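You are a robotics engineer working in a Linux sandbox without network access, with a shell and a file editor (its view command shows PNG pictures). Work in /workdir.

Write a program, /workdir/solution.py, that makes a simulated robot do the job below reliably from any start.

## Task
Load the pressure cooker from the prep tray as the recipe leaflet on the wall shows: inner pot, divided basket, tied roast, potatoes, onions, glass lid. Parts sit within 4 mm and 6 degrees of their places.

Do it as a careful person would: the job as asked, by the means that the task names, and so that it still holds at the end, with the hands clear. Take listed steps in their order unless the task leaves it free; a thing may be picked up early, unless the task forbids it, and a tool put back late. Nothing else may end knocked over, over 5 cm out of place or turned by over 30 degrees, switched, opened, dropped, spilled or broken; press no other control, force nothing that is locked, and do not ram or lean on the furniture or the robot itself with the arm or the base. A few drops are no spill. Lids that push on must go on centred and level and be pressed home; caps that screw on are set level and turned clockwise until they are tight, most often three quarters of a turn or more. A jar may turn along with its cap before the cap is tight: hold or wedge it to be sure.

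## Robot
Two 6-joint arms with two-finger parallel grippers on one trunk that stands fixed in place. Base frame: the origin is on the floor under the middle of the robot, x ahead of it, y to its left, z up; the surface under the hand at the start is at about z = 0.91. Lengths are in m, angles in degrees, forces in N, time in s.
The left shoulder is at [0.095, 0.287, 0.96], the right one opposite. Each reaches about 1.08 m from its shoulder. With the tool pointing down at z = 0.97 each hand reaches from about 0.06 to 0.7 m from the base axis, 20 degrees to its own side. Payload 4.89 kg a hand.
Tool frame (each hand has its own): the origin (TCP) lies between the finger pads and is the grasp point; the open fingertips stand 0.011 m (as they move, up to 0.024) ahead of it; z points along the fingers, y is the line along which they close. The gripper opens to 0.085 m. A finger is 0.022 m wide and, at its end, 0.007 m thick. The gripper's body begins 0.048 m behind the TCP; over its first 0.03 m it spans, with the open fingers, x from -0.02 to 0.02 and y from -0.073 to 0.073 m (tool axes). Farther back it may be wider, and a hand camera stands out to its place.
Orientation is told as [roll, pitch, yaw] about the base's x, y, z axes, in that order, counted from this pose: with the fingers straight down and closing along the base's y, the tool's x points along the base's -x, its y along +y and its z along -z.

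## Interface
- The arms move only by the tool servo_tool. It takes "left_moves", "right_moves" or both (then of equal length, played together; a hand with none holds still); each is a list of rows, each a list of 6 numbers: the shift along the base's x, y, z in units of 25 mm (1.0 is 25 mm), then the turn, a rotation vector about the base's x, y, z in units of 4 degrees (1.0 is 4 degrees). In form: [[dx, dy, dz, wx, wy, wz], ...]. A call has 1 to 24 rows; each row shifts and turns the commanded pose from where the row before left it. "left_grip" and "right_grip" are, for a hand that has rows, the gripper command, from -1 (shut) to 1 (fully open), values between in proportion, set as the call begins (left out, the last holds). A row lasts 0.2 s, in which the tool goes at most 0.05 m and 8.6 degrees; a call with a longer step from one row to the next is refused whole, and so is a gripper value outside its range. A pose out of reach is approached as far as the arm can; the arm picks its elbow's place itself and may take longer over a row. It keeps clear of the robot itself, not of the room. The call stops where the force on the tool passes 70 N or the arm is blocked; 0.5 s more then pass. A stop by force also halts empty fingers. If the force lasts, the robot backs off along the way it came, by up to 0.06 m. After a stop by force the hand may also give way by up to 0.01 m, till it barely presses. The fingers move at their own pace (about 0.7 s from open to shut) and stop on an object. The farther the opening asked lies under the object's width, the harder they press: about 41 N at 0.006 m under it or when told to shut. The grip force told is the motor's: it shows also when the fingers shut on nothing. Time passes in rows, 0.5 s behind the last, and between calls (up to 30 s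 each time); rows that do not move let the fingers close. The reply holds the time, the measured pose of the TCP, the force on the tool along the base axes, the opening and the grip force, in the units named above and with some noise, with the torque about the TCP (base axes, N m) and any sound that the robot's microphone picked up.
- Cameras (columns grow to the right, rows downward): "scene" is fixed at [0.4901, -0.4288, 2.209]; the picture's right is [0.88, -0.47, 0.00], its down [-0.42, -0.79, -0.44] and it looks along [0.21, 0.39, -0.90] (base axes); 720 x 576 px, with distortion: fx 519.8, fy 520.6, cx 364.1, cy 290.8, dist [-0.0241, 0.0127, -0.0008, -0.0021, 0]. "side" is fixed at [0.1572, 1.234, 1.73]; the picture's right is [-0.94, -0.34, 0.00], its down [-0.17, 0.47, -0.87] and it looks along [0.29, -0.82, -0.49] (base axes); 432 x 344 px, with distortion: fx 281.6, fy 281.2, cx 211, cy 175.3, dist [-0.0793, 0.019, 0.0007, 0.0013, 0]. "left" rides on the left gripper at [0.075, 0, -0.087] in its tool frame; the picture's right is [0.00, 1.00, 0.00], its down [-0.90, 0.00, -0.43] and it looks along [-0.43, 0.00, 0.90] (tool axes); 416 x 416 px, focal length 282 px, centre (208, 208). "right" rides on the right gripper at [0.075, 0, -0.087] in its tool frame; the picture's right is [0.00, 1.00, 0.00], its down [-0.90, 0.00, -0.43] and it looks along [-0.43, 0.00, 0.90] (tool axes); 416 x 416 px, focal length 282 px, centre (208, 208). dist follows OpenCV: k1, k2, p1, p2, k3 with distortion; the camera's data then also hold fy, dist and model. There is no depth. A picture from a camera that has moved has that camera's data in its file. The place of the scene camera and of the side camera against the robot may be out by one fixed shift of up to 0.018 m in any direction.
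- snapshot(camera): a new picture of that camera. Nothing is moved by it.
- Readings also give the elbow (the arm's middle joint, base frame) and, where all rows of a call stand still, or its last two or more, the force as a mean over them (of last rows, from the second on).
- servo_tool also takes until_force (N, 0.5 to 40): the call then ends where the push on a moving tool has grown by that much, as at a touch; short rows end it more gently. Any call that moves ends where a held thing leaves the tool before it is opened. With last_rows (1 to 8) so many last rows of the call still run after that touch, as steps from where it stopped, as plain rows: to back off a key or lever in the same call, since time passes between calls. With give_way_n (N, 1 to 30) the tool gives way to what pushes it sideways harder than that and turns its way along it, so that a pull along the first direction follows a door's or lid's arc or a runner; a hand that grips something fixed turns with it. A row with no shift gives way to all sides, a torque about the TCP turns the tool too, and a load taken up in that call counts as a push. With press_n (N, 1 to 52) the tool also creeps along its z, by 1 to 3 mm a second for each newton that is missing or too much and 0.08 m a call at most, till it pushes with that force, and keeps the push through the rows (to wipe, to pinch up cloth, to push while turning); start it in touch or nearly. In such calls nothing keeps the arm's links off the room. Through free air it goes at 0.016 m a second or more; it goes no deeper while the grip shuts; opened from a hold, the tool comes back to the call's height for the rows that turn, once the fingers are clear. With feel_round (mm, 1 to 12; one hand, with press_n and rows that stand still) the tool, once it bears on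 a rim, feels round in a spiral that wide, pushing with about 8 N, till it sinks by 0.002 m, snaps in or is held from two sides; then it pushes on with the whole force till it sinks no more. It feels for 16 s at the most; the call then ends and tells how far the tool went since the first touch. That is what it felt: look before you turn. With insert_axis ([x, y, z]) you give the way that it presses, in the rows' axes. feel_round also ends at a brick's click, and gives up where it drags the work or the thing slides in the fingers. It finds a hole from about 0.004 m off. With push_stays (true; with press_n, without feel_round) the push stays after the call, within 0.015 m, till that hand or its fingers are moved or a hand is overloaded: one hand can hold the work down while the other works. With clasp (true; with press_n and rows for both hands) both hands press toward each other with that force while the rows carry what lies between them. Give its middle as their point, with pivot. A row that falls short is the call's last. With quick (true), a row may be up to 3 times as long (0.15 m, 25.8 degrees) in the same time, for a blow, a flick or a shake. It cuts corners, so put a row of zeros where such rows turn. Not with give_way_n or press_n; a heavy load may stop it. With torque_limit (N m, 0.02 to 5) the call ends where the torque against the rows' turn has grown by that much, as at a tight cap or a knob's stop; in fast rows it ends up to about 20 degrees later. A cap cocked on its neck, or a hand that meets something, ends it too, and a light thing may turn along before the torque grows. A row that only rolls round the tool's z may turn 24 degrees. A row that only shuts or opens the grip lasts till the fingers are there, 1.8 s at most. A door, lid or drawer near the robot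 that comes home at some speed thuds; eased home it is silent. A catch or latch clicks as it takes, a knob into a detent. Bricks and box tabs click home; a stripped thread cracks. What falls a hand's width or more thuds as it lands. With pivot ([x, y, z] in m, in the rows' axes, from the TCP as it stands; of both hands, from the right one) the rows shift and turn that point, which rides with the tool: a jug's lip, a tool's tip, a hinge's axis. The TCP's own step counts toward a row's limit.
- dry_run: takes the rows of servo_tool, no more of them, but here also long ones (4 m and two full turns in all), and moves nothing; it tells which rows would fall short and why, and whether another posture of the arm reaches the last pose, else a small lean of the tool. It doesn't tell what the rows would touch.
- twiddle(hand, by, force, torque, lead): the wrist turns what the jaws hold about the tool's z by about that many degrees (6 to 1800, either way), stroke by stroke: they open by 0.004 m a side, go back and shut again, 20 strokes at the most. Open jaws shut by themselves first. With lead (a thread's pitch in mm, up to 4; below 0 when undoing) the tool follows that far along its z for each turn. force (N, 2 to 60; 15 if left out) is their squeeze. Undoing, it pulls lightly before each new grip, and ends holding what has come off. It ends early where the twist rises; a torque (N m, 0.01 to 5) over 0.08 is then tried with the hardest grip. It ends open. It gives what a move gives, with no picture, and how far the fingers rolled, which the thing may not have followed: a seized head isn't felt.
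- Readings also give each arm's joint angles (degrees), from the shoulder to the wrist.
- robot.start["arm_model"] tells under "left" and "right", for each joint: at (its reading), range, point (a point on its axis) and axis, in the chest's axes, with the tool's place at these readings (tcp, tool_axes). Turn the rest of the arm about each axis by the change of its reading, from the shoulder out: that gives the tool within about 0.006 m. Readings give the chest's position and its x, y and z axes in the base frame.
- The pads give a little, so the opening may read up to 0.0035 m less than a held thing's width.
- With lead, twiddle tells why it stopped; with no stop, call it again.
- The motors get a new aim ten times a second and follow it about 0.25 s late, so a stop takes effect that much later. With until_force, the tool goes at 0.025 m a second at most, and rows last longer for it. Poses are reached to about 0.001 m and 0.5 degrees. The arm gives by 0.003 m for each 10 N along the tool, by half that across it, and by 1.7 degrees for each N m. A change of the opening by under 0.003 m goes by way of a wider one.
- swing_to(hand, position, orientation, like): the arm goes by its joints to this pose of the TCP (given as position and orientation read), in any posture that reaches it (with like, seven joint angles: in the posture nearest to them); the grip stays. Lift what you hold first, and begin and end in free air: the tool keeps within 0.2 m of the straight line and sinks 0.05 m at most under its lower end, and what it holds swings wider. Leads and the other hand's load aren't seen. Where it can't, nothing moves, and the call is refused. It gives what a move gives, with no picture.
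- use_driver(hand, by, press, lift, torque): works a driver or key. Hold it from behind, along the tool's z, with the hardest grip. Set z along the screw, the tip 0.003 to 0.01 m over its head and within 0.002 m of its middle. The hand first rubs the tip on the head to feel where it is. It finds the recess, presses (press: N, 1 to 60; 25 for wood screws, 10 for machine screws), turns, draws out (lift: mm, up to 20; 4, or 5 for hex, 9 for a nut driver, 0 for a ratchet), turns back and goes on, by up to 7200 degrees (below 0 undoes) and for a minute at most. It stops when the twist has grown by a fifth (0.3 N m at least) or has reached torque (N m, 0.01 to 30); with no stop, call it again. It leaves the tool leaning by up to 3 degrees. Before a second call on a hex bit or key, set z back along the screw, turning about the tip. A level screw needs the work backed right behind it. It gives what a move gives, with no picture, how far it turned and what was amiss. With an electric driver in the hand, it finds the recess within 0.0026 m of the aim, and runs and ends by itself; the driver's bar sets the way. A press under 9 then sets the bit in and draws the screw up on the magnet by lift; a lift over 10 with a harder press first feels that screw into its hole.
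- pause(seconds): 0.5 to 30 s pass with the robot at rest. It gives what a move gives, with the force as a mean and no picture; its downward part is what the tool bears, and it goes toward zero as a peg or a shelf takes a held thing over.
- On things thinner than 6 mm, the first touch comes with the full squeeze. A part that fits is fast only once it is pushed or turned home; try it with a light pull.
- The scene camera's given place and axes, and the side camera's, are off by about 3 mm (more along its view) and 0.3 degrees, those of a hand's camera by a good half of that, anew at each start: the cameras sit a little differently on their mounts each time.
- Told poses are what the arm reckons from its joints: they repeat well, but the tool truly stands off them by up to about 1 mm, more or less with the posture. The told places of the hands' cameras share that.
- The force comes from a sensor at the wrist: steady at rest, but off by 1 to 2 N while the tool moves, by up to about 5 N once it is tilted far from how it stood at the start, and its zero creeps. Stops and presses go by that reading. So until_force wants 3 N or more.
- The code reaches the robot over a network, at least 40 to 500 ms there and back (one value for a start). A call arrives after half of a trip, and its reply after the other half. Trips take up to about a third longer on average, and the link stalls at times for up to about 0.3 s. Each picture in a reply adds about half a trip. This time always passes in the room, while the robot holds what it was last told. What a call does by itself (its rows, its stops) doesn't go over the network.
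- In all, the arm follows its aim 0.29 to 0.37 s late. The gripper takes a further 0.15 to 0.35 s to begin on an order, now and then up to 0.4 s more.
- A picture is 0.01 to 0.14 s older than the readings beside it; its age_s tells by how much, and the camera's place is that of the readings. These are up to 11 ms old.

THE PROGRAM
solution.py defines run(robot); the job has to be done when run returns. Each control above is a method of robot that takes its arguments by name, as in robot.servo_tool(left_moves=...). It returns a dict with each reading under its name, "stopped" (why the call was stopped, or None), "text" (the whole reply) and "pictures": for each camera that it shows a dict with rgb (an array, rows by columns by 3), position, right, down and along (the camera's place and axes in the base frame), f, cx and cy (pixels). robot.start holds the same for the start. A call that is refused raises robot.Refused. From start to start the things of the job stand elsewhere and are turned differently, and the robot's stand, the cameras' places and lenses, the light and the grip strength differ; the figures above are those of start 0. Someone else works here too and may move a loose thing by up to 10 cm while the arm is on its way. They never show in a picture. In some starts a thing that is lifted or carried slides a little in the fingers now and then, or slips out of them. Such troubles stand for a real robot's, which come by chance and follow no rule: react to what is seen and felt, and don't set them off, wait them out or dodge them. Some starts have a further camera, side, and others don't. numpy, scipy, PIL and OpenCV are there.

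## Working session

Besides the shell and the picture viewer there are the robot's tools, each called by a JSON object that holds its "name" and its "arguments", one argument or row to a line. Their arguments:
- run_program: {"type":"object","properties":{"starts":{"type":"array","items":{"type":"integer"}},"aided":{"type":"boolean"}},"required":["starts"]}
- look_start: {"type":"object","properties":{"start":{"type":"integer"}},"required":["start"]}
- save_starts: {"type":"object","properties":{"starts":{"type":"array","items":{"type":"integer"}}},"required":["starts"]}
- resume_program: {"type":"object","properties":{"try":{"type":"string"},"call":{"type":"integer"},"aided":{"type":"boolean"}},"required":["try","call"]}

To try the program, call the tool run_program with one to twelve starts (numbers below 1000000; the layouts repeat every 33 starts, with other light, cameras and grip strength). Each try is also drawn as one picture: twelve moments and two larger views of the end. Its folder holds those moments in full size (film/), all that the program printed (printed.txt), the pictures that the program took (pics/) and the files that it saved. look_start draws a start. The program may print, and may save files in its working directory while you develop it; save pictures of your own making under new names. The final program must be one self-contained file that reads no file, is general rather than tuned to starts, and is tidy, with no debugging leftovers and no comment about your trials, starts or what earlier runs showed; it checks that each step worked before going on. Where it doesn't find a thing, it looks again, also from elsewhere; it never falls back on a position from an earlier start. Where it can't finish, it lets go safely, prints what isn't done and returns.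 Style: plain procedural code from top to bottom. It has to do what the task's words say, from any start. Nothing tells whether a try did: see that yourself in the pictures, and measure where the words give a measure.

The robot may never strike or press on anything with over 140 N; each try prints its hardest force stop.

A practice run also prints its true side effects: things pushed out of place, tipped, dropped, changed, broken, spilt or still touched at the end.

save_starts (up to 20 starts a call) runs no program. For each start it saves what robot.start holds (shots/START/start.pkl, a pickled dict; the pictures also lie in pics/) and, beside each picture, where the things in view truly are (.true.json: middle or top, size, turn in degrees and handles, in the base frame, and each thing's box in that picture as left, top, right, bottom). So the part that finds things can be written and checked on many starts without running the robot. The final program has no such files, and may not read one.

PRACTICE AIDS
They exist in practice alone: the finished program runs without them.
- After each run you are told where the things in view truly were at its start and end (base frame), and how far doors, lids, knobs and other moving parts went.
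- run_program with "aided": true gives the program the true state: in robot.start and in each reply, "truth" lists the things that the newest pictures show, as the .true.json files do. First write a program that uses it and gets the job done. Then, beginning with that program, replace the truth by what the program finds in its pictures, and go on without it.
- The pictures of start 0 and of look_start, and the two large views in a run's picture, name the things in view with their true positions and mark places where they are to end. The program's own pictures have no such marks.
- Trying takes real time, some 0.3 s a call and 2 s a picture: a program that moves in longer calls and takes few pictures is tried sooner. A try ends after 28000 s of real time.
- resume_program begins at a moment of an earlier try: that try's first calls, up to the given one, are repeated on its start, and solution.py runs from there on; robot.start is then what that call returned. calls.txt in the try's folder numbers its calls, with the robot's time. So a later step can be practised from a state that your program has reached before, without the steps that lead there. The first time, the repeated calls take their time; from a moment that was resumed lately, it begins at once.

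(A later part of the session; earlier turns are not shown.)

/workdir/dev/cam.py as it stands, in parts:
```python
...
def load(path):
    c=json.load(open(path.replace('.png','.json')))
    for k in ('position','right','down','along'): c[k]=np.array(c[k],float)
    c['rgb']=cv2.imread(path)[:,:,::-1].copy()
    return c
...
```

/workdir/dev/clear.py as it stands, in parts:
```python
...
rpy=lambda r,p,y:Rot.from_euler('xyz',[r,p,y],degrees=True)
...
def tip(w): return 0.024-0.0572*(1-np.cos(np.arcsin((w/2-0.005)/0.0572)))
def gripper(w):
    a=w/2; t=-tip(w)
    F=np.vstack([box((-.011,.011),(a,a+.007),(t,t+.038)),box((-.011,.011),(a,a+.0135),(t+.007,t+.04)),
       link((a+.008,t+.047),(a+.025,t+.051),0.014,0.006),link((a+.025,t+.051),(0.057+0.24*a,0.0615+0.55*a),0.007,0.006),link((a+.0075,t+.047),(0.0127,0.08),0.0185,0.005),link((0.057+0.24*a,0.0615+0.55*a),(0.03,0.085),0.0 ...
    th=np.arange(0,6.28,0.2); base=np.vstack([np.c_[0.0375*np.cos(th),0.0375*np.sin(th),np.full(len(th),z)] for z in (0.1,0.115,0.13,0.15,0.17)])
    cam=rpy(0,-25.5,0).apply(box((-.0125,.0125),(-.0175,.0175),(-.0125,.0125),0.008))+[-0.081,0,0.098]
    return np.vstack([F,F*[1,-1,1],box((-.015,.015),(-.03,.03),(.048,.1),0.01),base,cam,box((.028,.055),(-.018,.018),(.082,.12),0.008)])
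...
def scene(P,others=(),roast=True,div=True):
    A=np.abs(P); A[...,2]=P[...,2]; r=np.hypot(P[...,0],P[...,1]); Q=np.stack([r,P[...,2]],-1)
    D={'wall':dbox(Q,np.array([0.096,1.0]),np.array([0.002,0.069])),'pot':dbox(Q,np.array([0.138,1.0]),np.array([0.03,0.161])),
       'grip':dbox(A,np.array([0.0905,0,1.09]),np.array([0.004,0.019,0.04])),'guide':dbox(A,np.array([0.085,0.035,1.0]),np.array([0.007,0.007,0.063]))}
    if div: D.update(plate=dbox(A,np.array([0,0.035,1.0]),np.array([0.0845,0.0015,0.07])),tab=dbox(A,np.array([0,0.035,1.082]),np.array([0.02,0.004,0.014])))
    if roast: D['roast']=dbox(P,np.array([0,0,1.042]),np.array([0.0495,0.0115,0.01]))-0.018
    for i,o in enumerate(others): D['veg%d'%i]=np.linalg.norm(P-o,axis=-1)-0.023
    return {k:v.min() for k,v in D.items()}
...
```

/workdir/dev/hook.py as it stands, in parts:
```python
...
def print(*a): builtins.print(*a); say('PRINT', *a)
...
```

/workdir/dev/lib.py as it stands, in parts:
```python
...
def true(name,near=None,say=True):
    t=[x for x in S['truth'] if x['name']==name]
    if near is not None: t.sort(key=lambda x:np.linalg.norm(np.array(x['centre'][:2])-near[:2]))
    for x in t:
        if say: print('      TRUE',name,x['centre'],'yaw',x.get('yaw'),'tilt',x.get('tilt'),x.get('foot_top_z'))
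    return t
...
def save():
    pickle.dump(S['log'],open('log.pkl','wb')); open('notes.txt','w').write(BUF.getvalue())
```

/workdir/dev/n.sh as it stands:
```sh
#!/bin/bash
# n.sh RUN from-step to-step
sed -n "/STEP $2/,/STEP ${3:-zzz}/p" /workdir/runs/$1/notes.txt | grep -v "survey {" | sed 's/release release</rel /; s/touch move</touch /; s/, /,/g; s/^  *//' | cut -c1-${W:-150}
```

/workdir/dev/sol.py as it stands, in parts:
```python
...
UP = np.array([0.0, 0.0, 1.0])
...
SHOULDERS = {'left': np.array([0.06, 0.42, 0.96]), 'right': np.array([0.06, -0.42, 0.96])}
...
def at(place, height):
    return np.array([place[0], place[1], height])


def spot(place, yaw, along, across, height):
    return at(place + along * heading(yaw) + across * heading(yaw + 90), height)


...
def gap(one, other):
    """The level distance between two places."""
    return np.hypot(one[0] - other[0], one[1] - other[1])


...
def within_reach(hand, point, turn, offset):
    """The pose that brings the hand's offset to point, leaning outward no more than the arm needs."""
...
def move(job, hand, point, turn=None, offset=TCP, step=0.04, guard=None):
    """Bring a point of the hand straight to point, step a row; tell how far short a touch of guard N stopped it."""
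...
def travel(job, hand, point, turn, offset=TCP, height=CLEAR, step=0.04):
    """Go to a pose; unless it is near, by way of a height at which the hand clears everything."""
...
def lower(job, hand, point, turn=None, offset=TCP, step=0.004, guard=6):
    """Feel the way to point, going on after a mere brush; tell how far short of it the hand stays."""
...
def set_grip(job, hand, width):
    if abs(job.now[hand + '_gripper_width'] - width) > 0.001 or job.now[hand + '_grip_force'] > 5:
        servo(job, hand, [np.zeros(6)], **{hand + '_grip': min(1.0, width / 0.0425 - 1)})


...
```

```bash
cd /workdir && time python3 dev/clear.py; for s in 21 8; do W=175 dev/n.sh 025_start$s 'roast' 'lid' | grep -v "^#[0-9]* close\|^yaw\|see_basket"; done
```

```text
first [(np.float64(0.024), 80, -12, -10, 'wall'), (np.float64(0.027), 70, -8, -10, 'pot'), (np.float64(0.027), 70, -8, -5, 'plate'), (np.float64(0.027), 70, -4, 0, 'pot'), (np.float64(0.027), 80, -12, -5, 'wall'), (np.float64(0.027), 80, -8, -10, 'pot'), (np.float64(0.03), 70, -12, -10, 'plate'), (np.float64(0.03), 70, -8, 0, 'plate'), (np.float64(0.03), 70, -8, 5, 'plate'), (np.float64(0.03), 70, -4, -5, 'pot'), (np.float64(0.03), 70, 0, 0, 'pot'), (np.float64(0.03), 80, -12, 0, 'wall'), (np.float64(0.03), 80, -8, -5, 'wall'), (np.float64(0.03), 80, -4, -5, 'wall'), (np.float64(0.033), 70, -12, -5, 'plate'), (np.float64(0.033), 70, -12, 0, 'plate'), (np.float64(0.033), 70, -12, 5, 'plate'), (np.float64(0.033), 80, -12, -20, 'pot'), (np.float64(0.033), 80, -8, 0, 'wall'), (np.float64(0.033), 80, -4, -10, 'pot'), (np.float64(0.033), 80, 0, -5, 'pot'), (np.float64(0.036), 80, -8, -20, 'pot')]
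second [(np.float64(0.027), 70, -8, -5, 'veg0'), (np.float64(0.027), 70, -4, 0, 'pot'), (np.float64(0.027), 80, -12, -5, 'wall'), (np.float64(0.03), 70, -12, -10, 'veg0'), (np.float64(0.03), 70, -8, -10, 'veg0'), (np.float64(0.03), 70, -8, 0, 'plate'), (np.float64(0.03), 70, -8, 5, 'plate'), (np.float64(0.03), 70, -4, -5, 'pot'), (np.float64(0.03), 70, 0, 0, 'pot'), (np.float64(0.03), 80, -12, -10, 'veg0'), (np.float64(0.03), 80, -12, 0, 'wall'), (np.float64(0.03), 80, -8, -10, 'veg0'), (np.float64(0.03), 80, -8, -5, 'wall'), (np.float64(0.03), 80, -4, -5, 'wall'), (np.float64(0.033), 70, -12, -5, 'plate'), (np.float64(0.033), 70, -12, 0, 'plate'), (np.float64(0.033), 70, -12, 5, 'plate'), (np.float64(0.033), 80, -8, 0, 'wall'), (np.float64(0.033), 80, -4, -10, 'pot'), (np.float64(0.033), 80, 0, -5, 'pot'), (np.float64(0.036), 80, -12, -20, 'veg0'), (np.float64(0.036), 80, -8, -20, 'pot')]
#147 STEP roast t348
#152 grasp<put_roast roast score 0.78 last 0.72 err [-0.4,0.8,0.0] yaw -0.5 TRUE [-300.0,-273.0,942.0] y2 t0
#155 shut t365 p[-300.1,-272.4,952.9] o[-0.3,-0.3,1.7] F[1.0,-0.2,0.4] w0.0557 g18 
#161 put_roast roast score 0.55 err [1.6,1.0,-3.0] yaw -0.3 TRUE [0.0,1.0,1149.0] y-3 t5
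#162 rel put_roast t385 p[-2.4,2.5,1118.3] o[-0.1,0.1,-3.4] F[0.9,-1.0,-3.5] w0.0557 g18 
#170 roast_placed roast score 0.33 err [-0.8,-2.9,0.0] yaw 0.7 TRUE [-4.0,5.0,1042.0] y-4 t0
#170 STEP first potato t398
#176 grasp<put_vegetable potato score 1.09 last 1.10 err [0.5,0.9,-1.0] TRUE [-345.0,-357.0,935.0] y-90 t0
#179 shut t416 p[-346.8,-357.9,950.4] o[4.0,-7.1,0.1] F[0.8,-0.9,2.0] w0.0451 g40 
#185 rel put_vegetable t437 p[18.6,-61.4,1072.6] o[3.7,-7.2,-73.1] F[0.6,-0.6,1.2] w0.0451 g40 
#193 vegetable_placed potato score 0.62 err [0.2,1.8,0.0] TRUE [20.0,-64.0,1035.0] y-163 t0
#193 STEP second potato t454
#201 grasp<fetch<put_vegetable potato score 0.81 last 0.79 err [-0.8,-0.0,3.0] TRUE [-346.0,-536.0,931.0] y-68 t150
#204 shut t477 p[-347.5,-535.9,949.4] o[0.3,-0.3,14.9] F[-0.3,0.1,-0.2] w0.0456 g40 
#209 touch lower<fetch t490 p[-299.7,-272.4,953.3] o[0.4,0.1,0.0] F[-1.0,0.2,0.8] w0.0456 g40 
#210 touch lower<fetch t491 p[-300.0,-272.0,953.2] o[0.1,0.0,0.0] F[-1.0,0.8,0.4] w0.0456 g40 
#210 rel fetch<put_vegetable t491 p[-300.0,-272.0,953.2] o[0.1,0.0,0.0] F[-1.0,0.8,0.4] w0.0456 g40 
#222 grasp<put_vegetable potato score 1.01 last 1.01 err [1.0,0.7,-1.0] TRUE [-298.0,-272.0,935.0] y-83 t150
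#225 shut t525 p[-298.9,-270.0,949.9] o[-3.9,-6.9,0.0] F[0.7,-0.4,-0.1] w0.0456 g40 
#231 touch lower<put_vegetable t546 p[-28.9,-57.9,1073.2] o[-4.1,-6.8,-114.2] F[0.1,-0.1,0.4] w0.0451 g38 
#231 rel put_vegetable t546 p[-28.9,-57.9,1073.2] o[-4.1,-6.8,-114.2] F[0.1,-0.1,0.4] w0.0451 g38 
#239 vegetable_placed potato score 0.60 err [-0.0,1.8,0.0] TRUE [20.0,-64.0,1035.0] y-163 t0
#239 vegetable_placed potato score 0.84 err [-0.8,-0.2,0.0] TRUE [-44.0,-57.0,1035.0] y173 t151
#239 STEP first onion t564
#248 grasp<fetch<put_vegetable onion score 0.88 last 0.81 err [-0.2,-0.7,-1.0] TRUE [-255.0,-357.0,936.0] y-90 t0
#251 shut t592 p[-255.1,-358.0,951.4] o[0.3,-0.1,-60.1] F[-0.6,0.5,2.2] w0.0440 g40 
#256 rel fetch<put_vegetable t605 p[-300.5,-272.2,952.1] o[-0.2,-0.1,0.3] F[-0.4,1.0,-0.2] w0.0440 g40 
#268 grasp<put_vegetable onion score 1.10 last 1.13 err [0.1,0.4,-1.0] TRUE [-301.0,-272.0,936.0] y-30 t0
#271 shut t639 p[-302.2,-270.1,951.1] o[-4.1,-6.9,-0.3] F[0.5,-0.5,-0.2] w0.0445 g40 
#277 rel put_vegetable t660 p[27.5,62.1,1073.0] o[-3.9,-6.8,65.8] F[0.8,-0.6,1.7] w0.0445 g40 
#285 vegetable_placed onion score 0.85 err [0.9,0.9,0.0] TRUE [35.0,60.0,1036.0] y37 t0
#285 STEP second onion t676
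#293 grasp<fetch<put_vegetable onion score 0.93 last 0.93 err [0.2,-0.1,-1.0] TRUE [-255.0,-425.0,936.0] y-20 t0
#296 shut t701 p[-254.6,-425.0,950.9] o[0.0,0.2,0.0] F[-1.2,0.2,0.4] w0.0435 g39 
#301 rel fetch<put_vegetable t713 p[-299.9,-272.0,952.0] o[0.0,-0.2,0.0] F[-1.0,0.3,-0.3] w0.0435 g39 
#313 grasp<put_vegetable onion score 1.10 last 1.13 err [1.0,1.5,-1.0] TRUE [-300.0,-273.0,936.0] y-20 t0
#316 shut t747 p[-301.2,-272.8,951.0] o[4.1,-6.8,0.1] F[0.2,-0.6,0.0] w0.0435 g39 
#322 rel put_vegetable t768 p[-22.2,66.2,1073.1] o[4.0,-7.0,107.2] F[-0.9,-0.3,2.8] w0.0435 g40 
#330 vegetable_placed onion score 0.86 err [0.6,0.9,0.0] TRUE [35.0,60.0,1036.0] y37 t0
#330 vegetable_placed onion score 0.67 err [0.8,2.4,0.0] TRUE [-26.0,68.0,1036.0] y86 t0
#330 STEP lid t786
#147 STEP roast t325
#152 grasp<put_roast roast score 0.71 last 0.69 err [-1.3,-0.6,0.0] yaw -0.3 TRUE [-306.0,-271.0,942.0] y2 t0
#159 shut t346 p[-307.7,-272.3,951.9] o[0.3,0.1,1.6] F[0.8,0.2,4.2] w0.0558 g17 
#165 put_roast roast score 0.55 err [1.6,0.3,-3.4] yaw -0.3 TRUE [2.0,-2.0,1150.0] y-4 t6
#166 rel put_roast t365 p[-2.5,0.6,1117.4] o[0.1,0.0,-4.4] F[0.2,0.1,-2.8] w0.0558 g16 
#174 roast_placed roast score 0.28 err [-2.7,-0.1,0.0] yaw 2.6 TRUE [0.0,0.0,1042.0] y-7 t0
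#174 STEP first potato t377
#180 grasp<put_vegetable potato score 1.04 last 1.05 err [-1.3,0.1,-1.0] TRUE [-350.0,-356.0,935.0] y-90 t0
#183 shut t394 p[-353.4,-357.1,950.9] o[3.9,-7.2,0.1] F[0.5,-0.1,1.6] w0.0452 g23 
#189 rel put_vegetable t414 p[20.8,-63.5,1071.8] o[3.8,-7.4,-74.3] F[0.8,0.3,3.0] w0.0452 g23 
#197 vegetable_placed potato score 0.51 err [-0.5,-0.4,0.0] TRUE [25.0,-65.0,1035.0] y-164 t0
#197 STEP second potato t429
#205 grasp<fetch<put_vegetable potato score 0.97 last 0.93 err [-2.0,-0.6,3.0] TRUE [-343.0,-560.0,931.0] y-170 t0
#208 shut t450 p[-344.1,-561.0,950.1] o[0.3,-0.1,-0.2] F[0.0,0.3,0.0] w0.0449 g22 
#213 touch lower<fetch t462 p[-307.8,-271.3,954.0] o[0.0,-0.1,-0.2] F[0.0,0.5,1.1] w0.0449 g22 
#214 touch lower<fetch t464 p[-307.8,-271.3,954.0] o[0.0,-0.2,-0.2] F[0.2,0.7,0.9] w0.0449 g22 
#214 rel fetch<put_vegetable t464 p[-307.8,-271.3,954.0] o[0.0,-0.2,-0.2] F[0.2,0.7,0.9] w0.0449 g22 
#226 grasp<put_vegetable potato score 0.99 last 0.98 err [-0.9,-0.3,-1.0] TRUE [-307.0,-271.0,935.0] y-169 t0
#229 shut t495 p[-310.4,-269.2,950.2] o[-4.1,-6.8,0.1] F[0.1,-0.4,1.9] w0.0445 g23 
#235 rel put_vegetable t515 p[-27.2,-61.9,1072.7] o[-3.8,-7.0,-114.6] F[0.3,1.0,2.0] w0.0437 g22 
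#243 vegetable_placed potato score 0.52 err [-0.6,-0.7,0.0] TRUE [25.0,-65.0,1035.0] y-164 t0
#243 vegetable_placed potato score 0.64 err [-0.7,-0.7,0.0] TRUE [-27.0,-66.0,1035.0] y81 t0
#243 STEP first onion t532
#252 grasp<fetch<put_vegetable onion score 1.19 last 1.20 err [-0.5,-1.1,-1.0] TRUE [-260.0,-355.0,936.0] y-90 t0
#255 shut t557 p[-260.4,-356.0,950.5] o[0.3,0.2,-0.3] F[0.2,0.6,1.0] w0.0452 g22 
#260 rel fetch<put_vegetable t567 p[-307.2,-271.6,952.4] o[-0.3,0.2,0.1] F[0.1,0.8,0.1] w0.0452 g22 
#272 grasp<put_vegetable onion score 1.09 last 1.16 err [-0.7,-0.1,-1.0] TRUE [-307.0,-272.0,936.0] y-89 t0
#275 shut t599 p[-310.2,-271.2,951.0] o[-4.1,-6.5,0.1] F[0.3,0.6,1.0] w0.0452 g23 
#281 rel put_vegetable t619 p[30.4,59.6,1072.7] o[-4.1,-7.0,65.2] F[0.8,0.9,2.2] w0.0452 g23 
#289 vegetable_placed onion score 0.89 err [0.4,-1.4,0.0] TRUE [35.0,61.0,1036.0] y-24 t0
#289 STEP second onion t634
#297 grasp<fetch<put_vegetable onion score 0.96 last 1.05 err [-1.1,-0.9,3.0] TRUE [-230.0,-570.0,932.0] y-1 t0
#300 shut t656 p[-231.7,-571.1,951.7] o[-0.1,-0.3,-14.9] F[-0.3,1.7,0.2] w0.0437 g23 
#305 touch lower<fetch t669 p[-306.9,-272.1,955.9] o[0.1,0.1,0.0] F[0.7,0.3,1.4] w0.0437 g22 
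#306 touch lower<fetch t670 p[-306.9,-272.1,955.9] o[0.1,0.1,0.0] F[0.4,0.0,1.5] w0.0437 g23 
#306 rel fetch<put_vegetable t670 p[-306.9,-272.1,955.9] o[0.1,0.1,0.0] F[0.4,0.0,1.5] w0.0437 g23 
#318 grasp<put_vegetable onion score 1.04 last 1.07 err [-1.0,0.0,-1.0] TRUE [-305.0,-271.0,936.0] y15 t0
#321 shut t702 p[-308.8,-271.3,951.7] o[4.1,-7.3,-0.3] F[0.4,-0.4,3.2] w0.0441 g23 
#327 rel put_vegetable t722 p[-18.4,63.1,1072.7] o[3.7,-6.7,106.2] F[-0.9,-0.6,2.8] w0.0437 g22 
#335 vegetable_placed onion score 0.81 err [0.3,-1.2,0.0] TRUE [35.0,61.0,1036.0] y-24 t0
#335 vegetable_placed onion score 0.56 err [-0.8,-0.2,0.0] TRUE [-21.0,68.0,1036.0] y121 t0
#335 STEP lid t738
real	0m3.308s
user	0m3.023s
sys	0m0.488s
```

```bash
cd /workdir && cat > dev/clear2.py <<'E'
import numpy as np, itertools, sys
sys.path.insert(0,'dev')
from clear import *
# lowest fingertip height (over the veg's equator) for a pinch on its shoulders
def lowest(c,yaw,pit,roll,ws,others,margin=0.001):
    R=rpy(roll,pit,yaw); G=np.vstack([gripper(w) for w in ws]); W=R.apply(G+[0,0,tip(ws[0])])+c
    best=None;d=None
    for h in np.arange(0.026,-0.001,-0.002):
        d=scene(W+[0,0,h],others)
        if min(d.values())<margin: break
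        best=h
    return best,min(d,key=d.get)
for name,c,others in (('alone 25',[0.025,0.063,1.035],[]),('alone 32',[0.032,0.061,1.035],[]),('alone 18',[0.018,0.065,1.035],[]),('second 25',[0.025,0.063,1.035],[np.array([-0.025,0.064,1.036])]),('second 31',[0.031,0.062,1.035],[np.array([-0.025,0.064,1.036])])):
    res=[]
    for yaw in range(50,111,5):
        for pit in (-12,-8,-6,-4,0):
            for roll in (-8,-4,0,4):
                h,k=lowest(np.array(c),yaw,pit,roll,(0.037,0.043),others)
                if h is not None: res.append((int(round(h*1000)),yaw,pit,roll,k))
    res.sort(); print(name,res[:16])
E
time python3 dev/clear2.py
```

```text
alone 25 [(4, 75, -12, -8, 'tab'), (10, 75, -12, -4, 'tab'), (14, 70, -12, -8, 'plate'), (14, 75, -12, 0, 'tab'), (14, 85, -8, -8, 'pot'), (16, 70, -8, 0, 'pot'), (16, 75, -12, 4, 'grip'), (16, 75, -8, 0, 'pot'), (16, 80, -8, 0, 'pot'), (16, 85, -8, -4, 'pot'), (18, 70, -12, -4, 'plate'), (18, 70, -8, -4, 'pot'), (18, 70, -8, 4, 'pot'), (18, 70, -6, 0, 'pot'), (18, 75, -8, -4, 'pot'), (18, 75, -8, 4, 'pot')]
alone 32 [(14, 75, -12, -8, 'tab'), (16, 75, -8, 0, 'pot'), (16, 80, -8, -8, 'pot'), (18, 75, -12, -4, 'tab'), (18, 75, -8, -4, 'pot'), (20, 70, -6, -4, 'pot'), (20, 70, -4, 0, 'pot'), (20, 75, -12, 0, 'tab'), (20, 75, -8, -8, 'pot'), (20, 75, -6, -4, 'pot'), (20, 75, -6, 0, 'pot'), (22, 70, -8, -8, 'plate'), (22, 70, -6, -8, 'pot'), (22, 70, -6, 0, 'plate'), (22, 70, -4, -4, 'pot'), (22, 75, -12, 4, 'tab')]
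alone 18 [(2, 75, -12, -4, 'tab'), (6, 70, -12, -4, 'tab'), (6, 75, -12, 0, 'tab'), (8, 80, -12, -8, 'tab'), (10, 70, -12, 0, 'plate'), (10, 75, -12, -8, 'tab'), (10, 75, -12, 4, 'tab'), (12, 80, -12, -4, 'tab'), (14, 70, -12, -8, 'tab'), (14, 70, -12, 4, 'plate'), (16, 65, -8, 0, 'pot'), (16, 70, -8, 0, 'pot'), (16, 75, -8, 0, 'pot'), (16, 80, -12, 0, 'tab'), (16, 80, -12, 4, 'tab'), (16, 80, -8, 0, 'pot')]
second 25 [(16, 70, -8, 0, 'pot'), (16, 75, -12, 0, 'veg0'), (16, 75, -12, 4, 'grip'), (16, 75, -8, 0, 'pot'), (16, 80, -8, 0, 'pot'), (16, 85, -8, -4, 'veg0'), (18, 70, -8, -4, 'pot'), (18, 70, -8, 4, 'pot'), (18, 70, -6, 0, 'pot'), (18, 75, -8, -4, 'pot'), (18, 75, -8, 4, 'pot'), (18, 75, -6, 0, 'pot'), (18, 80, -8, -4, 'veg0'), (18, 80, -6, 0, 'pot'), (18, 85, -8, 0, 'tab'), (20, 70, -12, -4, 'veg0')]
second 31 [(14, 75, -12, -4, 'veg0'), (16, 75, -12, -8, 'veg0'), (16, 75, -12, 0, 'tab'), (16, 75, -8, 0, 'pot'), (18, 70, -8, -4, 'pot'), (18, 70, -8, 0, 'plate'), (18, 70, -6, 0, 'pot'), (18, 75, -8, -4, 'pot'), (20, 70, -8, -8, 'pot'), (20, 70, -8, 4, 'plate'), (20, 70, -6, -4, 'pot'), (20, 70, -4, 0, 'pot'), (20, 75, -12, 4, 'tab'), (20, 75, -8, -8, 'pot'), (20, 75, -6, -4, 'pot'), (20, 75, -6, 0, 'pot')]
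real	0m10.826s
user	0m10.410s
sys	0m0.616s
```

```bash
cd /workdir && python3 - <<'E'
import pickle,numpy as np
from PIL import Image
ims=[]
for s in (21,8,0):
    L=pickle.load(open(f'runs/025_start{s}/log.pkl','rb'))
    E=[e for e in L if 'vegetable_placed' in e['tag']]
    ims.append(np.hstack([E[1]['pic']['rgb'],E[3]['pic']['rgb']]))
Image.fromarray(np.vstack(ims[:2])).resize((1248,1248),Image.LANCZOS).save('view/a.png')
E
cat dev/x3.py | head -60
```

```text
def run(robot):
    job = SimpleNamespace(robot=robot, now=robot.start, hand='left', hold=None, surveys=0, leads={}, cooker=None,
                          turns={hand: rpy(*robot.start[hand + '_orientation']) for hand in SHOULDERS}, mounts={}, counter={})
    b = np.array([0.768, 0.061, 0]); byaw = -2.0
    def see(tag):
        out = robot.snapshot(camera='left'); t = out['truth']; t = t if isinstance(t, list) else t['things']
        loc = lambda c: (rpy(0, 0, -byaw).apply(np.array(c) - b) * 1000).round().astype(int).tolist()
        print(tag, loc(job.now['left_position']), job.now['left_gripper_width'], [(loc(x['centre']), int(x['yaw']), x['tilt']) for x in t if x['name'] in ('red potato', 'white onion') and x['centre'][2] > 1.0])
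        return t
    t = see('start'); tcp, turn = pose(job, 'left')
    c = min([np.array(x['centre']) for x in t if x['name'] == 'red potato'], key=lambda c: gap(c, tcp))
    off = turn.inv().apply(c - tcp); print(off)
    side, end = -1, -1
    roll, pitch = -4 * end * side, -7
    shift(job, 'left', 0.03 * UP, step=0.01); move(job, 'left', at(tcp, CLEAR), step=0.025)
    place = spot(b, byaw, 0.025 * end, 0.063 * side, 1.058)
    move(job, 'left', at(place, 1.205), rpy(roll, pitch, byaw + side * (90 - 20 * end)), off, step=0.03)
    move(job, 'left', at(place, 1.13), offset=off, step=0.015)
    print(lower(job, 'left', place, offset=off, guard=5)); see('low')
    job.now = robot.servo_tool(left_moves=[[0] * 6], left_grip=0.052 / 0.0425 - 1); see('open')
    job.now = robot.pause(seconds=1); see('wait')
    shift(job, 'left', 0.02 * UP, step=0.01); see('up')
    shift(job, 'left', 0.06 * UP, step=0.01); see('up')
```

View /workdir/view/a.png

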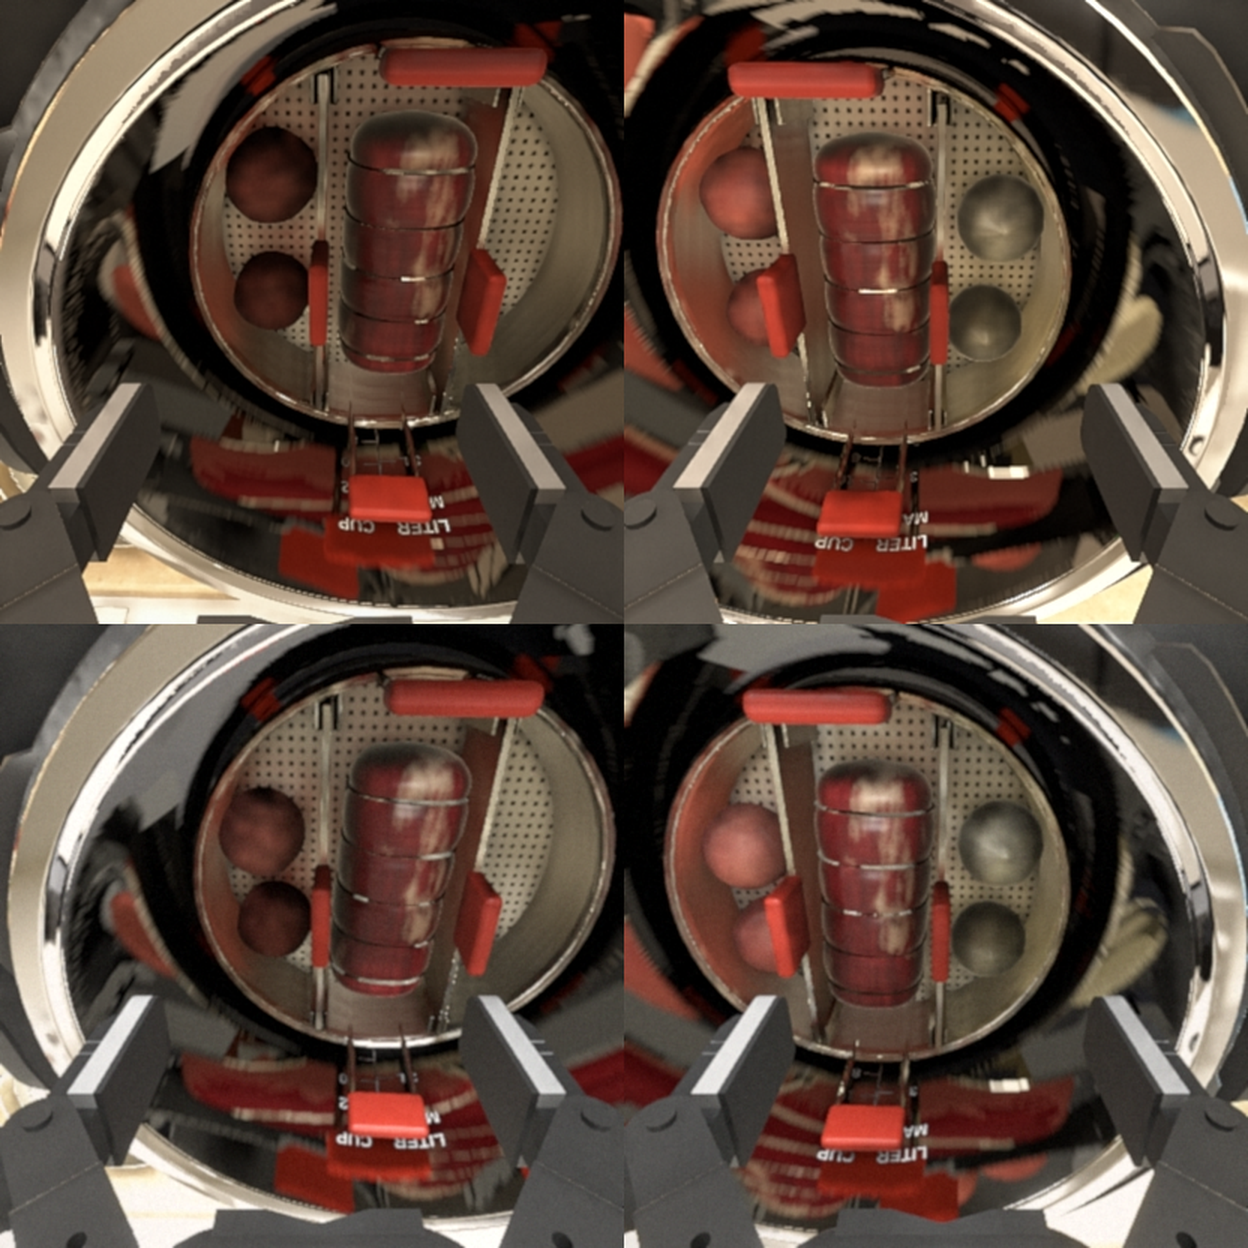

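```bash
cd /workdir && cat > dev/clear3.py <<'E'
import numpy as np, sys
sys.path.insert(0,'dev')
from clear import *
from scipy.optimize import minimize
def margin(x,c,h,ws,others,full=False):
    yaw,pit,roll,dx=x
    R=rpy(roll,pit,yaw); W=R.apply(GG[ws]+[dx/1000,0,tip(ws[0])])+c+[0,0,h]
    d=scene(W,others)
    if full: return {k:round(v*1000,1) for k,v in d.items() if v<0.005}
    return min(d.values())-0.001*max(0,abs(dx)-6)
GG={}
for name,c,others,ws,hs in (('hold first',[0.025,0.064,1.035],[],(0.045,0.051),(-0.005,0.003,0.009,0.016)),
    ('hold second',[0.025,0.064,1.035],[np.array([-0.025,0.064,1.036])],(0.045,0.051),(0.009,0.012,0.016)),
    ('hold mid',[0.0,0.064,1.035],[],(0.045,0.051),(-0.005,0.003)),
    ('pinch 25',[0.025,0.064,1.035],[],(0.039,0.045),(0.006,0.01,0.014)),
    ('pinch 31',[0.031,0.062,1.035],[np.array([-0.025,0.064,1.036])],(0.037,0.043),(0.01,0.014))):
    GG[ws]=np.vstack([gripper(w) for w in ws])
    for h in hs:
        best=None
        for x0 in ([75,-12,-8,0],[70,-6,0,3],[85,-14,-12,-3],[60,-4,-10,0],[95,-15,-10,3],[75,-18,-15,-5]):
            r=minimize(lambda x:-margin(x,np.array(c),h,ws,others),x0,method='Nelder-Mead',options=dict(initial_simplex=np.array(x0)+np.vstack([np.zeros(4),np.diag([5,3,4,3])]),maxfev=250))
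            if best is None or r.fun<best.fun: best=r
        print(name,'tips %+.0f'%(h*1000),best.x.round(1),margin(best.x,np.array(c),h,ws,others,True),flush=True)
E
time python3 dev/clear3.py
```

```text
hold first tips -5 [ 78.5 -10.9  -6.9   2.2] {'wall': np.float64(1.4), 'pot': np.float64(1.4), 'plate': np.float64(1.4), 'tab': np.float64(1.4)}
hold first tips +3 [ 74.7 -15.6 -11.9   4.5] {'wall': np.float64(3.7), 'pot': np.float64(3.7), 'plate': np.float64(3.7), 'tab': np.float64(3.7)}
hold first tips +9 [ 74.5 -16.4 -12.8   4.3] {'wall': np.float64(4.5), 'pot': np.float64(4.5), 'plate': np.float64(4.5), 'tab': np.float64(4.8)}
hold first tips +16 [ 75.2 -16.8 -14.1   3.3] {}
hold second tips +9 [ 61.9 -12.7   6.5   5.1] {'wall': np.float64(0.7), 'pot': np.float64(1.0), 'grip': np.float64(-1.0), 'plate': np.float64(-1.0), 'veg0': np.float64(0.5)}
hold second tips +12 [ 65.2 -13.2   4.2   6. ] {'wall': np.float64(1.1), 'pot': np.float64(1.1), 'grip': np.float64(2.4), 'plate': np.float64(1.1), 'veg0': np.float64(1.1)}
hold second tips +16 [ 67.2 -12.6   3.9   5.3] {'wall': np.float64(2.5), 'pot': np.float64(2.5), 'grip': np.float64(3.1), 'plate': np.float64(2.5), 'veg0': np.float64(2.5)}
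hold mid tips -5 [96.5 -7.7 -4.3  1.4] {'pot': np.float64(0.6), 'plate': np.float64(0.6), 'tab': np.float64(0.6)}
hold mid tips +3 [ 99.7 -11.3  -7.3   5.6] {'wall': np.float64(3.1), 'pot': np.float64(3.1), 'plate': np.float64(3.2), 'tab': np.float64(3.1)}
pinch 25 tips +6 [ 73.2 -15.7  -9.5   4.8] {'wall': np.float64(4.7), 'pot': np.float64(4.6), 'plate': np.float64(4.6), 'tab': np.float64(4.6)}
pinch 25 tips +10 [ 73.1 -16.1 -10.    4.7] {}
pinch 25 tips +14 [ 73.8 -16.5 -11.4   4.1] {}
pinch 31 tips +10 [ 67.2 -14.   -4.4   6. ] {'wall': np.float64(2.2), 'pot': np.float64(2.2), 'plate': np.float64(2.2), 'veg0': np.float64(2.2)}
pinch 31 tips +14 [ 67.3 -15.4  -8.2   6. ] {'wall': np.float64(3.4), 'pot': np.float64(3.2), 'plate': np.float64(3.2), 'veg0': np.float64(3.2)}
real	0m28.072s
user	0m25.339s
sys	0m2.903s
```

```bash
cd /workdir && cat > dev/x4.py <<'E'

def run(robot):
    job = SimpleNamespace(robot=robot, now=robot.start, hand='left', hold=None, surveys=0, leads={}, cooker=None,
                          turns={hand: rpy(*robot.start[hand + '_orientation']) for hand in SHOULDERS}, mounts={}, counter={})
    def truth():
        t = robot.snapshot(camera='left')['truth']; return t if isinstance(t, list) else t['things']
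    B = [x for x in truth() if x['name'] == 'roasting basket'][0]
    b = at(B['centre'], 0); byaw = B['yaw'] % 180 - 90
    loc = lambda c: (rpy(0, 0, -byaw).apply(np.array(c) - b) * 1000).round().astype(int).tolist()
    def veg(t, side, end):
        return min([x for x in t if x['name'] in ('red potato', 'white onion')], key=lambda x: gap(x['centre'], spot(b, byaw, 0.025 * end, 0.064 * side, 0)))
    def see(tag, side, end):
        t = truth(); r = job.now
        print('  ', tag, 'w%.4f g%.0f' % (r['left_gripper_width'], r['left_grip_force']), r['left_force'], 'z%.4f' % r['left_position'][2], [(loc(x['centre']), x['tilt']) for x in (veg(t, side, end), veg(t, side, -end))], [loc(x['centre'])[:2] for x in t if x['name'] == 'roasting basket'])
        return t
    for side, end, h, goal in JOBS:
        c = np.array(veg(truth(), side, end)['centre']); print(side, end, h, loc(c), '->', goal)
        turn = rpy(-8 * end * side, -15, byaw + side * (90 - 21 * end))
        off = np.array([0.005, 0, -0.0215])
        p = at(c, 1.035 + h)
        travel(job, 'left', at(p, 1.19), turn, off); set_grip(job, 'left', 0.044)
        move(job, 'left', at(p, 1.12), turn, off, step=0.015)
        print('   short', round(lower(job, 'left', p, turn, off, guard=5), 4)); see('low', side, end)
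        set_grip(job, 'left', 0.0); see('shut', side, end)
        move(job, 'left', p + 0.0015 * UP, turn, off)
        g = spot(b, byaw, goal[0] / 1000 * end, goal[1] / 1000 * side, p[2])
        move(job, 'left', g + 0.0015 * UP, turn, off, step=0.002)
        move(job, 'left', g, turn, off); see('moved', side, end)
        set_grip(job, 'left', 0.044)
        move(job, 'left', at(g, 1.08), turn, off, step=0.008); see('up', side, end)
        move(job, 'left', at(g, 1.19), turn, off, step=0.02)
JOBS = [(1, 1, 0.010, (25, 64)), (1, -1, 0.013, (25, 64)), (-1, -1, 0.012, (25, 64)), (-1, 1, 0.013, (29, 63)), (-1, 1, 0.015, (25, 64))]
E
cat dev/sol.py dev/x4.py > solution.py; sed -n 325,333p runs/025_start21/calls.txt | cut -c1-150
python3 - <<'E'
import sys; sys.path.insert(0,'/workdir/dev')
import numpy as np, sol as S
for cx,cy in ((0.866,0.31),(0.866,0.36),(0.866,0.06),(0.815,0.11),(0.815,0.46),(0.866,0.46)):
    out=[]
    for side in (1,-1):
        for end in (1,-1):
            turn=S.rpy(-8*end*side,-15,-2+side*(90-21*end)); p=S.spot(np.array([cx,cy,0]),-2,0.027*end,0.064*side,1.047)
            for z in (1.047,1.12,1.19):
                t,l=S.within_reach('left',S.at(p,z),turn,np.array([0.005,0,-0.0215]))
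                out.append(round(np.degrees((l*turn.inv()).magnitude())))
            out.append('|')
    print(cx,cy,*out)
E
python3 - <<'E'
import json,glob,pickle,numpy as np
S=set()
for f in sorted(glob.glob('/workdir/shots/*/pics/000_scene.true.json')):
    for x in json.load(open(f))['things']:
        if x['name']=='pressure cooker': S.add((x['centre'][0],x['centre'][1]))
print(sorted(S))
E
```

```text
325 774.3 s servo_tool
326 780.0 s servo_tool
327 781.7 s servo_tool
328 783.3 s servo_tool
329 783.5 s snapshot
330 785.8 s servo_tool
331 788.0 s servo_tool
332 788.2 s snapshot
333 791.6 s servo_tool
0.866 0.31 0 0 1 | 3 10 19 | 0 0 1 | 3 11 19 |
0.866 0.36 0 0 0 | 2 9 18 | 0 0 1 | 2 10 18 |
0.866 0.06 0 6 14 | 16 23 30 | 1 7 14 | 16 23 30 |
0.815 0.11 0 0 2 | 3 11 19 | 0 0 2 | 3 10 19 |
0.815 0.46 0 0 0 | 0 0 8 | 0 0 0 | 0 0 9 |
0.866 0.46 0 0 0 | 1 9 17 | 0 0 0 | 2 10 18 |
[]
```

{"name": "resume_program", "arguments": {
  "try": "025_start21",
  "call": 330,
  "aided": true
}}

```text
start 21: the program crashed; ended at 804 s after 11 calls; force stops 0; side effects: roast onion0 is still touched; roast divider1 is still touched; picture: runs/026_start21/film.png
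truly, at the start (base frame, m): inner pot middle [0.53, 0.465, 0.992], turned -82.0 degrees; roasting basket middle [0.482, 0.218, 0.977], turned -91.0 degrees; basket divider middle [0.515, -0.045, 0.955], turned -90.0 degrees; basket divider middle [0.515, -0.09, 0.955], turned -90.0 degrees; tied roast middle [0.515, -0.163, 0.942], turned 2.0 degrees; red potato middle [0.47, -0.247, 0.935], turned -90.0 degrees; white onion middle [0.56, -0.247, 0.936], turned -90.0 degrees; red potato middle [0.469, -0.426, 0.931], turned -68.0 degrees; white onion middle [0.56, -0.315, 0.936], turned -20.0 degrees; glass lid middle [0.804, 0.406, 0.935], turned -90.0 degrees; minus key middle [0.66, 0.159, 1.068], slid to -0.0 (shut 0.0, open 0.002); plus key middle [0.657, 0.072, 1.068], slid to -0.0 (shut 0.0, open 0.002); prep tray middle [0.515, -0.075, 0.921], turned -90.0 degrees; meat key middle [0.658, 0.116, 1.022], slid to -0.0 (shut 0.0, open 0.002); rice key middle [0.66, 0.151, 1.022], slid to -0.0 (shut 0.0, open 0.002); steam key middle [0.657, 0.08, 1.022], slid to -0.0 (shut 0.0, open 0.002)
truly, at the end (base frame, m): inner pot middle [0.815, 0.111, 1.078], turned -93.0 degrees; roasting basket middle [0.814, 0.111, 1.065], turned -93.0 degrees; basket divider middle [0.811, 0.076, 1.055], turned -93.0 degrees; basket divider middle [0.814, 0.145, 1.055], turned -93.0 degrees; tied roast middle [0.811, 0.114, 1.042], turned -4.0 degrees; red potato middle [0.835, 0.046, 1.035], turned -163.0 degrees; white onion middle [0.85, 0.17, 1.036], turned 37.0 degrees; red potato middle [0.771, 0.053, 1.035], turned 173.0 degrees; white onion middle [0.789, 0.178, 1.036], turned 86.0 degrees; glass lid middle [0.804, 0.406, 0.935], turned -90.0 degrees; pressure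 cooker middle [0.815, 0.11, 1.031], turned -92.0 degrees; rice key middle [0.66, 0.151, 1.022], slid to -0.0 (shut 0.0, open 0.002); meat key middle [0.658, 0.116, 1.022], slid to -0.0 (shut 0.0, open 0.002); sear key middle [0.66, 0.151, 0.993], slid to -0.0 (shut 0.0, open 0.002); slow key middle [0.658, 0.116, 0.993], slid to -0.0 (shut 0.0, open 0.002); steam key middle [0.657, 0.08, 1.022], slid to -0.0 (shut 0.0, open 0.002)
truly, parts that move: minus key slides from 0 (shut) to 2 (open) mm: -0 at the start, -0 to -0 on the way, -0 at the end; plus key slides from 0 (shut) to 2 (open) mm: -0 at the start, -0 to -0 on the way, -0 at the end; meat key slides from 0 (shut) to 2 (open) mm: -0 at the start, -0 to -0 on the way, -0 at the end; rice key slides from 0 (shut) to 2 (open) mm: -0 at the start, -0 to -0 on the way, -0 at the end; steam key slides from 0 (shut) to 2 (open) mm: -0 at the start, -0 to -0 on the way, -0 at the end; slow key slides from 0 (shut) to 2 (open) mm: -0 at the start, -0 to -0 on the way, -0 at the end; box front inner flap turns from 0 (shut) to 150 (open) degrees: -0 at the start, -0 to -0 on the way, -0 at the end; box near outer flap turns from 0 (shut) to 150 (open) degrees: 6.4 at the start, 6.4 to 6.4 on the way, 6.4 at the end
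1 1 0.01 [33, 61, 1036] -> (25, 64)
   short 0.0236
   low w0.0440 g0 [0.2, -1.0, 0.6] z1.0879 [([33, 61, 1036], 0), ([-28, 66, 1036], 0)] [[0, 0]]
   shut w0.0000 g29 [0.2, -0.7, -1.3] z1.0875 [([33, 61, 1036], 0), ([-28, 66, 1036], 0)] [[0, 0]]
Traceback (most recent call last):
  File "solution.py", line 1004, in run
    move(job, 'left', p + 0.0015 * UP, turn, off)
    ~~~~^^^^^^^^^^^^^^^^^^^^^^^^^^^^^^^^^^^^^^^^^
  File "solution.py", line 385, in move
    raise Mishap('the arm does not reach there')
<run_path>.Mishap: the arm does not reach there
```

```bash
cd /workdir && ls runs/026_start21/pics runs/026_start21/film; cat runs/026_start21/calls.txt | tail -12; python3 - <<'E'
from PIL import Image
import glob
im=Image.open('runs/026_start21/film.png'); print(im.size)
p=sorted(glob.glob('runs/026_start21/pics/*left.png'))
a=Image.new('RGB',(1280,640)); a.paste(im.crop((150,640,450,900)).resize((740,640),Image.LANCZOS),(0,0)); a.paste(Image.open(p[-2]).resize((540,540),Image.LANCZOS),(740,0)); a.save('view/a.png')
E
```

```text
runs/026_start21/film:
00_0s.png
01_36s.png
02_70s.png
03_112s.png
04_143s.png
05_187s.png
06_239s.png
07_301s.png
08_377s.png
09_527s.png
10_660s.png
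11_804s.png

runs/026_start21/pics:
379_left.json
379_left.png
380_left.json
380_left.png
386_left.json
386_left.png
388_left.json
388_left.png
330 785.8 s servo_tool
331 786.0 s snapshot
332 786.2 s snapshot
333 790.2 s servo_tool
334 792.5 s servo_tool
335 795.2 s servo_tool
336 799.1 s servo_tool
337 800.4 s servo_tool
338 800.5 s snapshot
339 802.7 s servo_tool
340 802.8 s snapshot
341 804.2 s servo_tool
(1280, 1000)
```

View /workdir/view/a.png

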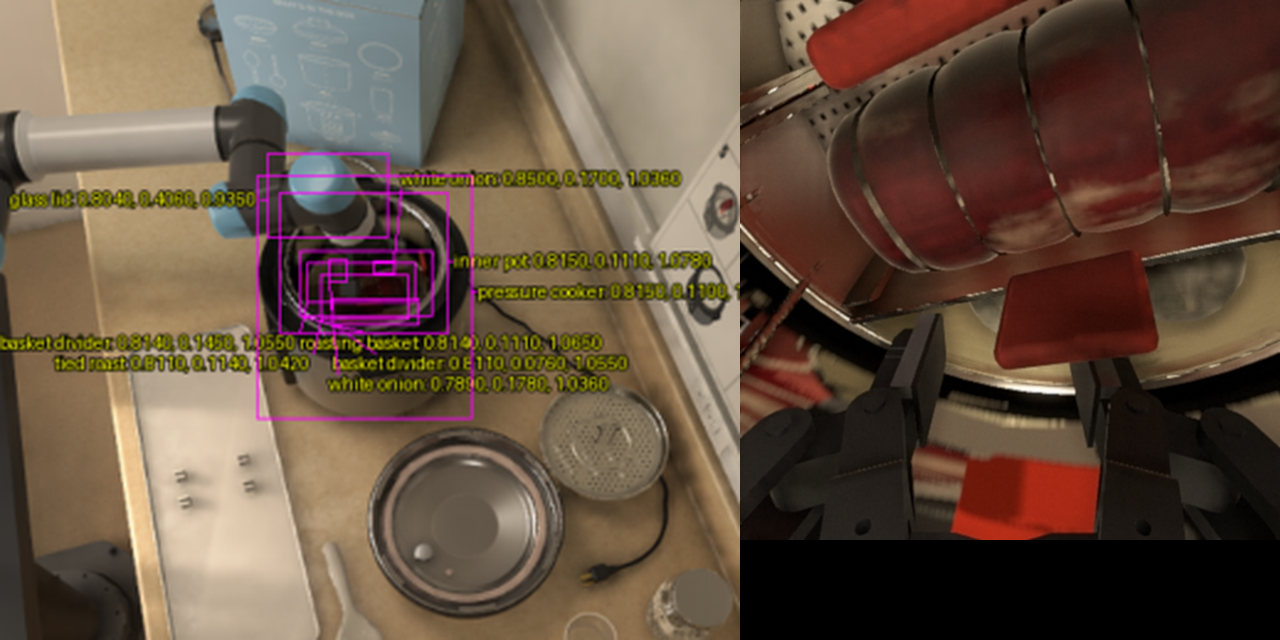

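```bash
cd /workdir && sed -i 's/off = np.array(\[0.005, 0, -0.0215\])/off = np.array([-0.005, 0, -0.0215])/' dev/x4.py && python3 - <<'E'
s=open('/workdir/dev/x4.py').read()
s=s.replace("""        print('   short', round(lower(job, 'left', p, turn, off, guard=5), 4)); see('low', side, end)
""","""        sh = lower(job, 'left', p, turn, off, guard=5); print('   short', round(sh, 4)); see('low', side, end)
        if sh > 0.004: move(job, 'left', at(p, 1.19), turn, off, step=0.02); continue
""")
open('/workdir/dev/x4.py','w').write(s)
E
cat dev/sol.py dev/x4.py > solution.py
```

```text
(no output)
```

{"name": "resume_program", "arguments": {
  "try": "025_start21",
  "call": 330,
  "aided": true
}}

```text
start 21: the program crashed; ended at 885 s after 53 calls; force stops 0; side effects: roast potato0 is still touched; picture: runs/027_start21/film.png
truly, at the start (base frame, m): inner pot middle [0.53, 0.465, 0.992], turned -82.0 degrees; roasting basket middle [0.482, 0.218, 0.977], turned -91.0 degrees; basket divider middle [0.515, -0.045, 0.955], turned -90.0 degrees; basket divider middle [0.515, -0.09, 0.955], turned -90.0 degrees; tied roast middle [0.515, -0.163, 0.942], turned 2.0 degrees; red potato middle [0.47, -0.247, 0.935], turned -90.0 degrees; white onion middle [0.56, -0.247, 0.936], turned -90.0 degrees; red potato middle [0.469, -0.426, 0.931], turned -68.0 degrees; white onion middle [0.56, -0.315, 0.936], turned -20.0 degrees; glass lid middle [0.804, 0.406, 0.935], turned -90.0 degrees; minus key middle [0.66, 0.159, 1.068], slid to -0.0 (shut 0.0, open 0.002); plus key middle [0.657, 0.072, 1.068], slid to -0.0 (shut 0.0, open 0.002); prep tray middle [0.515, -0.075, 0.921], turned -90.0 degrees; meat key middle [0.658, 0.116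, 1.022], slid to -0.0 (shut 0.0, open 0.002); rice key middle [0.66, 0.151, 1.022], slid to -0.0 (shut 0.0, open 0.002); steam key middle [0.657, 0.08, 1.022], slid to -0.0 (shut 0.0, open 0.002)
truly, at the end (base frame, m): inner pot middle [0.815, 0.111, 1.078], turned -93.0 degrees; roasting basket middle [0.815, 0.11, 1.065], turned -93.0 degrees; basket divider middle [0.812, 0.075, 1.055], turned -93.0 degrees; basket divider middle [0.818, 0.146, 1.055], turned -93.0 degrees; tied roast middle [0.812, 0.114, 1.042], turned -3.0 degrees; red potato middle [0.843, 0.044, 1.05], turned -165.0 degrees; red potato middle [0.772, 0.052, 1.035], turned 173.0 degrees; white onion middle [0.792, 0.175, 1.036], turned 86.0 degrees; glass lid middle [0.804, 0.406, 0.935], turned -90.0 degrees; pressure cooker middle [0.815, 0.11, 1.031], turned -92.0 degrees; steam key middle [0.657, 0.08, 1.022], slid to -0.0 (shut 0.0, open 0.002); meat key middle [0.658, 0.116, 1.022], slid to -0.0 (shut 0.0, open 0.002); warm key middle [0.657, 0.08, 0.993], slid to -0.0 (shut 0.0, open 0.002); slow key middle [0.658, 0.116, 0.993], slid to -0.0 (shut 0.0, open 0.002); rice key middle [0.66, 0.151, 1.022], slid to -0.0 (shut 0.0, open 0.002); start key middle [0.657, 0.09, 0.961], slid to -0.0 (shut 0.0, open 0.002)
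truly, parts that move: minus key slides from 0 (shut) to 2 (open) mm: -0 at the start, -0 to -0 on the way, -0 at the end; plus key slides from 0 (shut) to 2 (open) mm: -0 at the start, -0 to -0 on the way, -0 at the end; meat key slides from 0 (shut) to 2 (open) mm: -0 at the start, -0 to -0 on the way, -0 at the end; rice key slides from 0 (shut) to 2 (open) mm: -0 at the start, -0 to -0 on the way, -0 at the end; steam key slides from 0 (shut) to 2 (open) mm: -0 at the start, -0 to -0 on the way, -0 at the end; sear key slides from 0 (shut) to 2 (open) mm: -0 at the start, -0 to -0 on the way, -0 at the end; slow key slides from 0 (shut) to 2 (open) mm: -0 at the start, -0 to -0 on the way, -0 at the end; cancel key slides from 0 (shut) to 2 (open) mm: -0 at the start, -0 to -0 on the way, -0 at the end
1 1 0.01 [33, 61, 1036] -> (25, 64)
   short 0.0
   low w0.0440 g0 [-0.4, -0.9, -0.7] z1.0660 [([33, 61, 1036], 0), ([-28, 66, 1036], 0)] [[0, 0]]
   shut w0.0392 g39 [0.3, -1.2, -0.9] z1.0661 [([34, 60, 1037], 0), ([-28, 66, 1036], 0)] [[0, 0]]
   moved w0.0392 g39 [0.5, -1.3, -1.6] z1.0669 [([26, 62, 1037], 1), ([-28, 66, 1036], 0)] [[0, 0]]
   up w0.0435 g0 [0.1, -1.2, -1.6] z1.1014 [([26, 63, 1036], 0), ([-28, 66, 1036], 0)] [[0, 0]]
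1 -1 0.013 [-28, 66, 1036] -> (25, 64)
   short 0.0
   low w0.0435 g0 [0.5, -0.5, 0.4] z1.0693 [([-28, 66, 1036], 0), ([26, 63, 1036], 0)] [[0, 0]]
   shut w0.0347 g40 [0.7, -1.0, 2.4] z1.0700 [([-30, 64, 1037], 1), ([26, 63, 1036], 0)] [[0, 0]]
   moved w0.0336 g39 [1.5, -0.4, 2.2] z1.0712 [([-27, 64, 1037], 4), ([26, 63, 1036], 0)] [[0, 0]]
   up w0.0440 g0 [0.9, -0.2, -0.4] z1.1021 [([-25, 64, 1036], 0), ([26, 63, 1036], 0)] [[0, 0]]
-1 -1 0.012 [-40, -60, 1035] -> (25, 64)
   short 0.0122
   low w0.0445 g0 [1.2, -0.6, 2.0] z1.0810 [([-40, -60, 1035], 150), ([24, -64, 1035], 0)] [[0, 0]]
-1 1 0.013 [24, -64, 1035] -> (29, 63)
   short 0.0
   low w0.0440 g0 [0.8, -0.2, 0.2] z1.0705 [([24, -64, 1035], 0), ([-40, -60, 1035], 150)] [[0, 0]]
   shut w0.0000 g30 [-0.4, 0.2, 12.6] z1.0791 [([30, -65, 1035], 0), ([-40, -60, 1035], 150)] [[0, 0]]
   moved w0.0000 g30 [-15.8, -0.2, 51.6] z1.0788 [([33, -65, 1035], 2), ([-39, -62, 1035], 150)] [[1, -2]]
Traceback (most recent call last):
  File "solution.py", line 1010, in run
    move(job, 'left', at(g, 1.08), turn, off, step=0.008); see('up', side, end)
    ~~~~^^^^^^^^^^^^^^^^^^^^^^^^^^^^^^^^^^^^^^^^^^^^^^^^^
  File "solution.py", line 385, in move
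    raise Mishap('the arm does not reach there')
<run_path>.Mishap: the arm does not reach there
```

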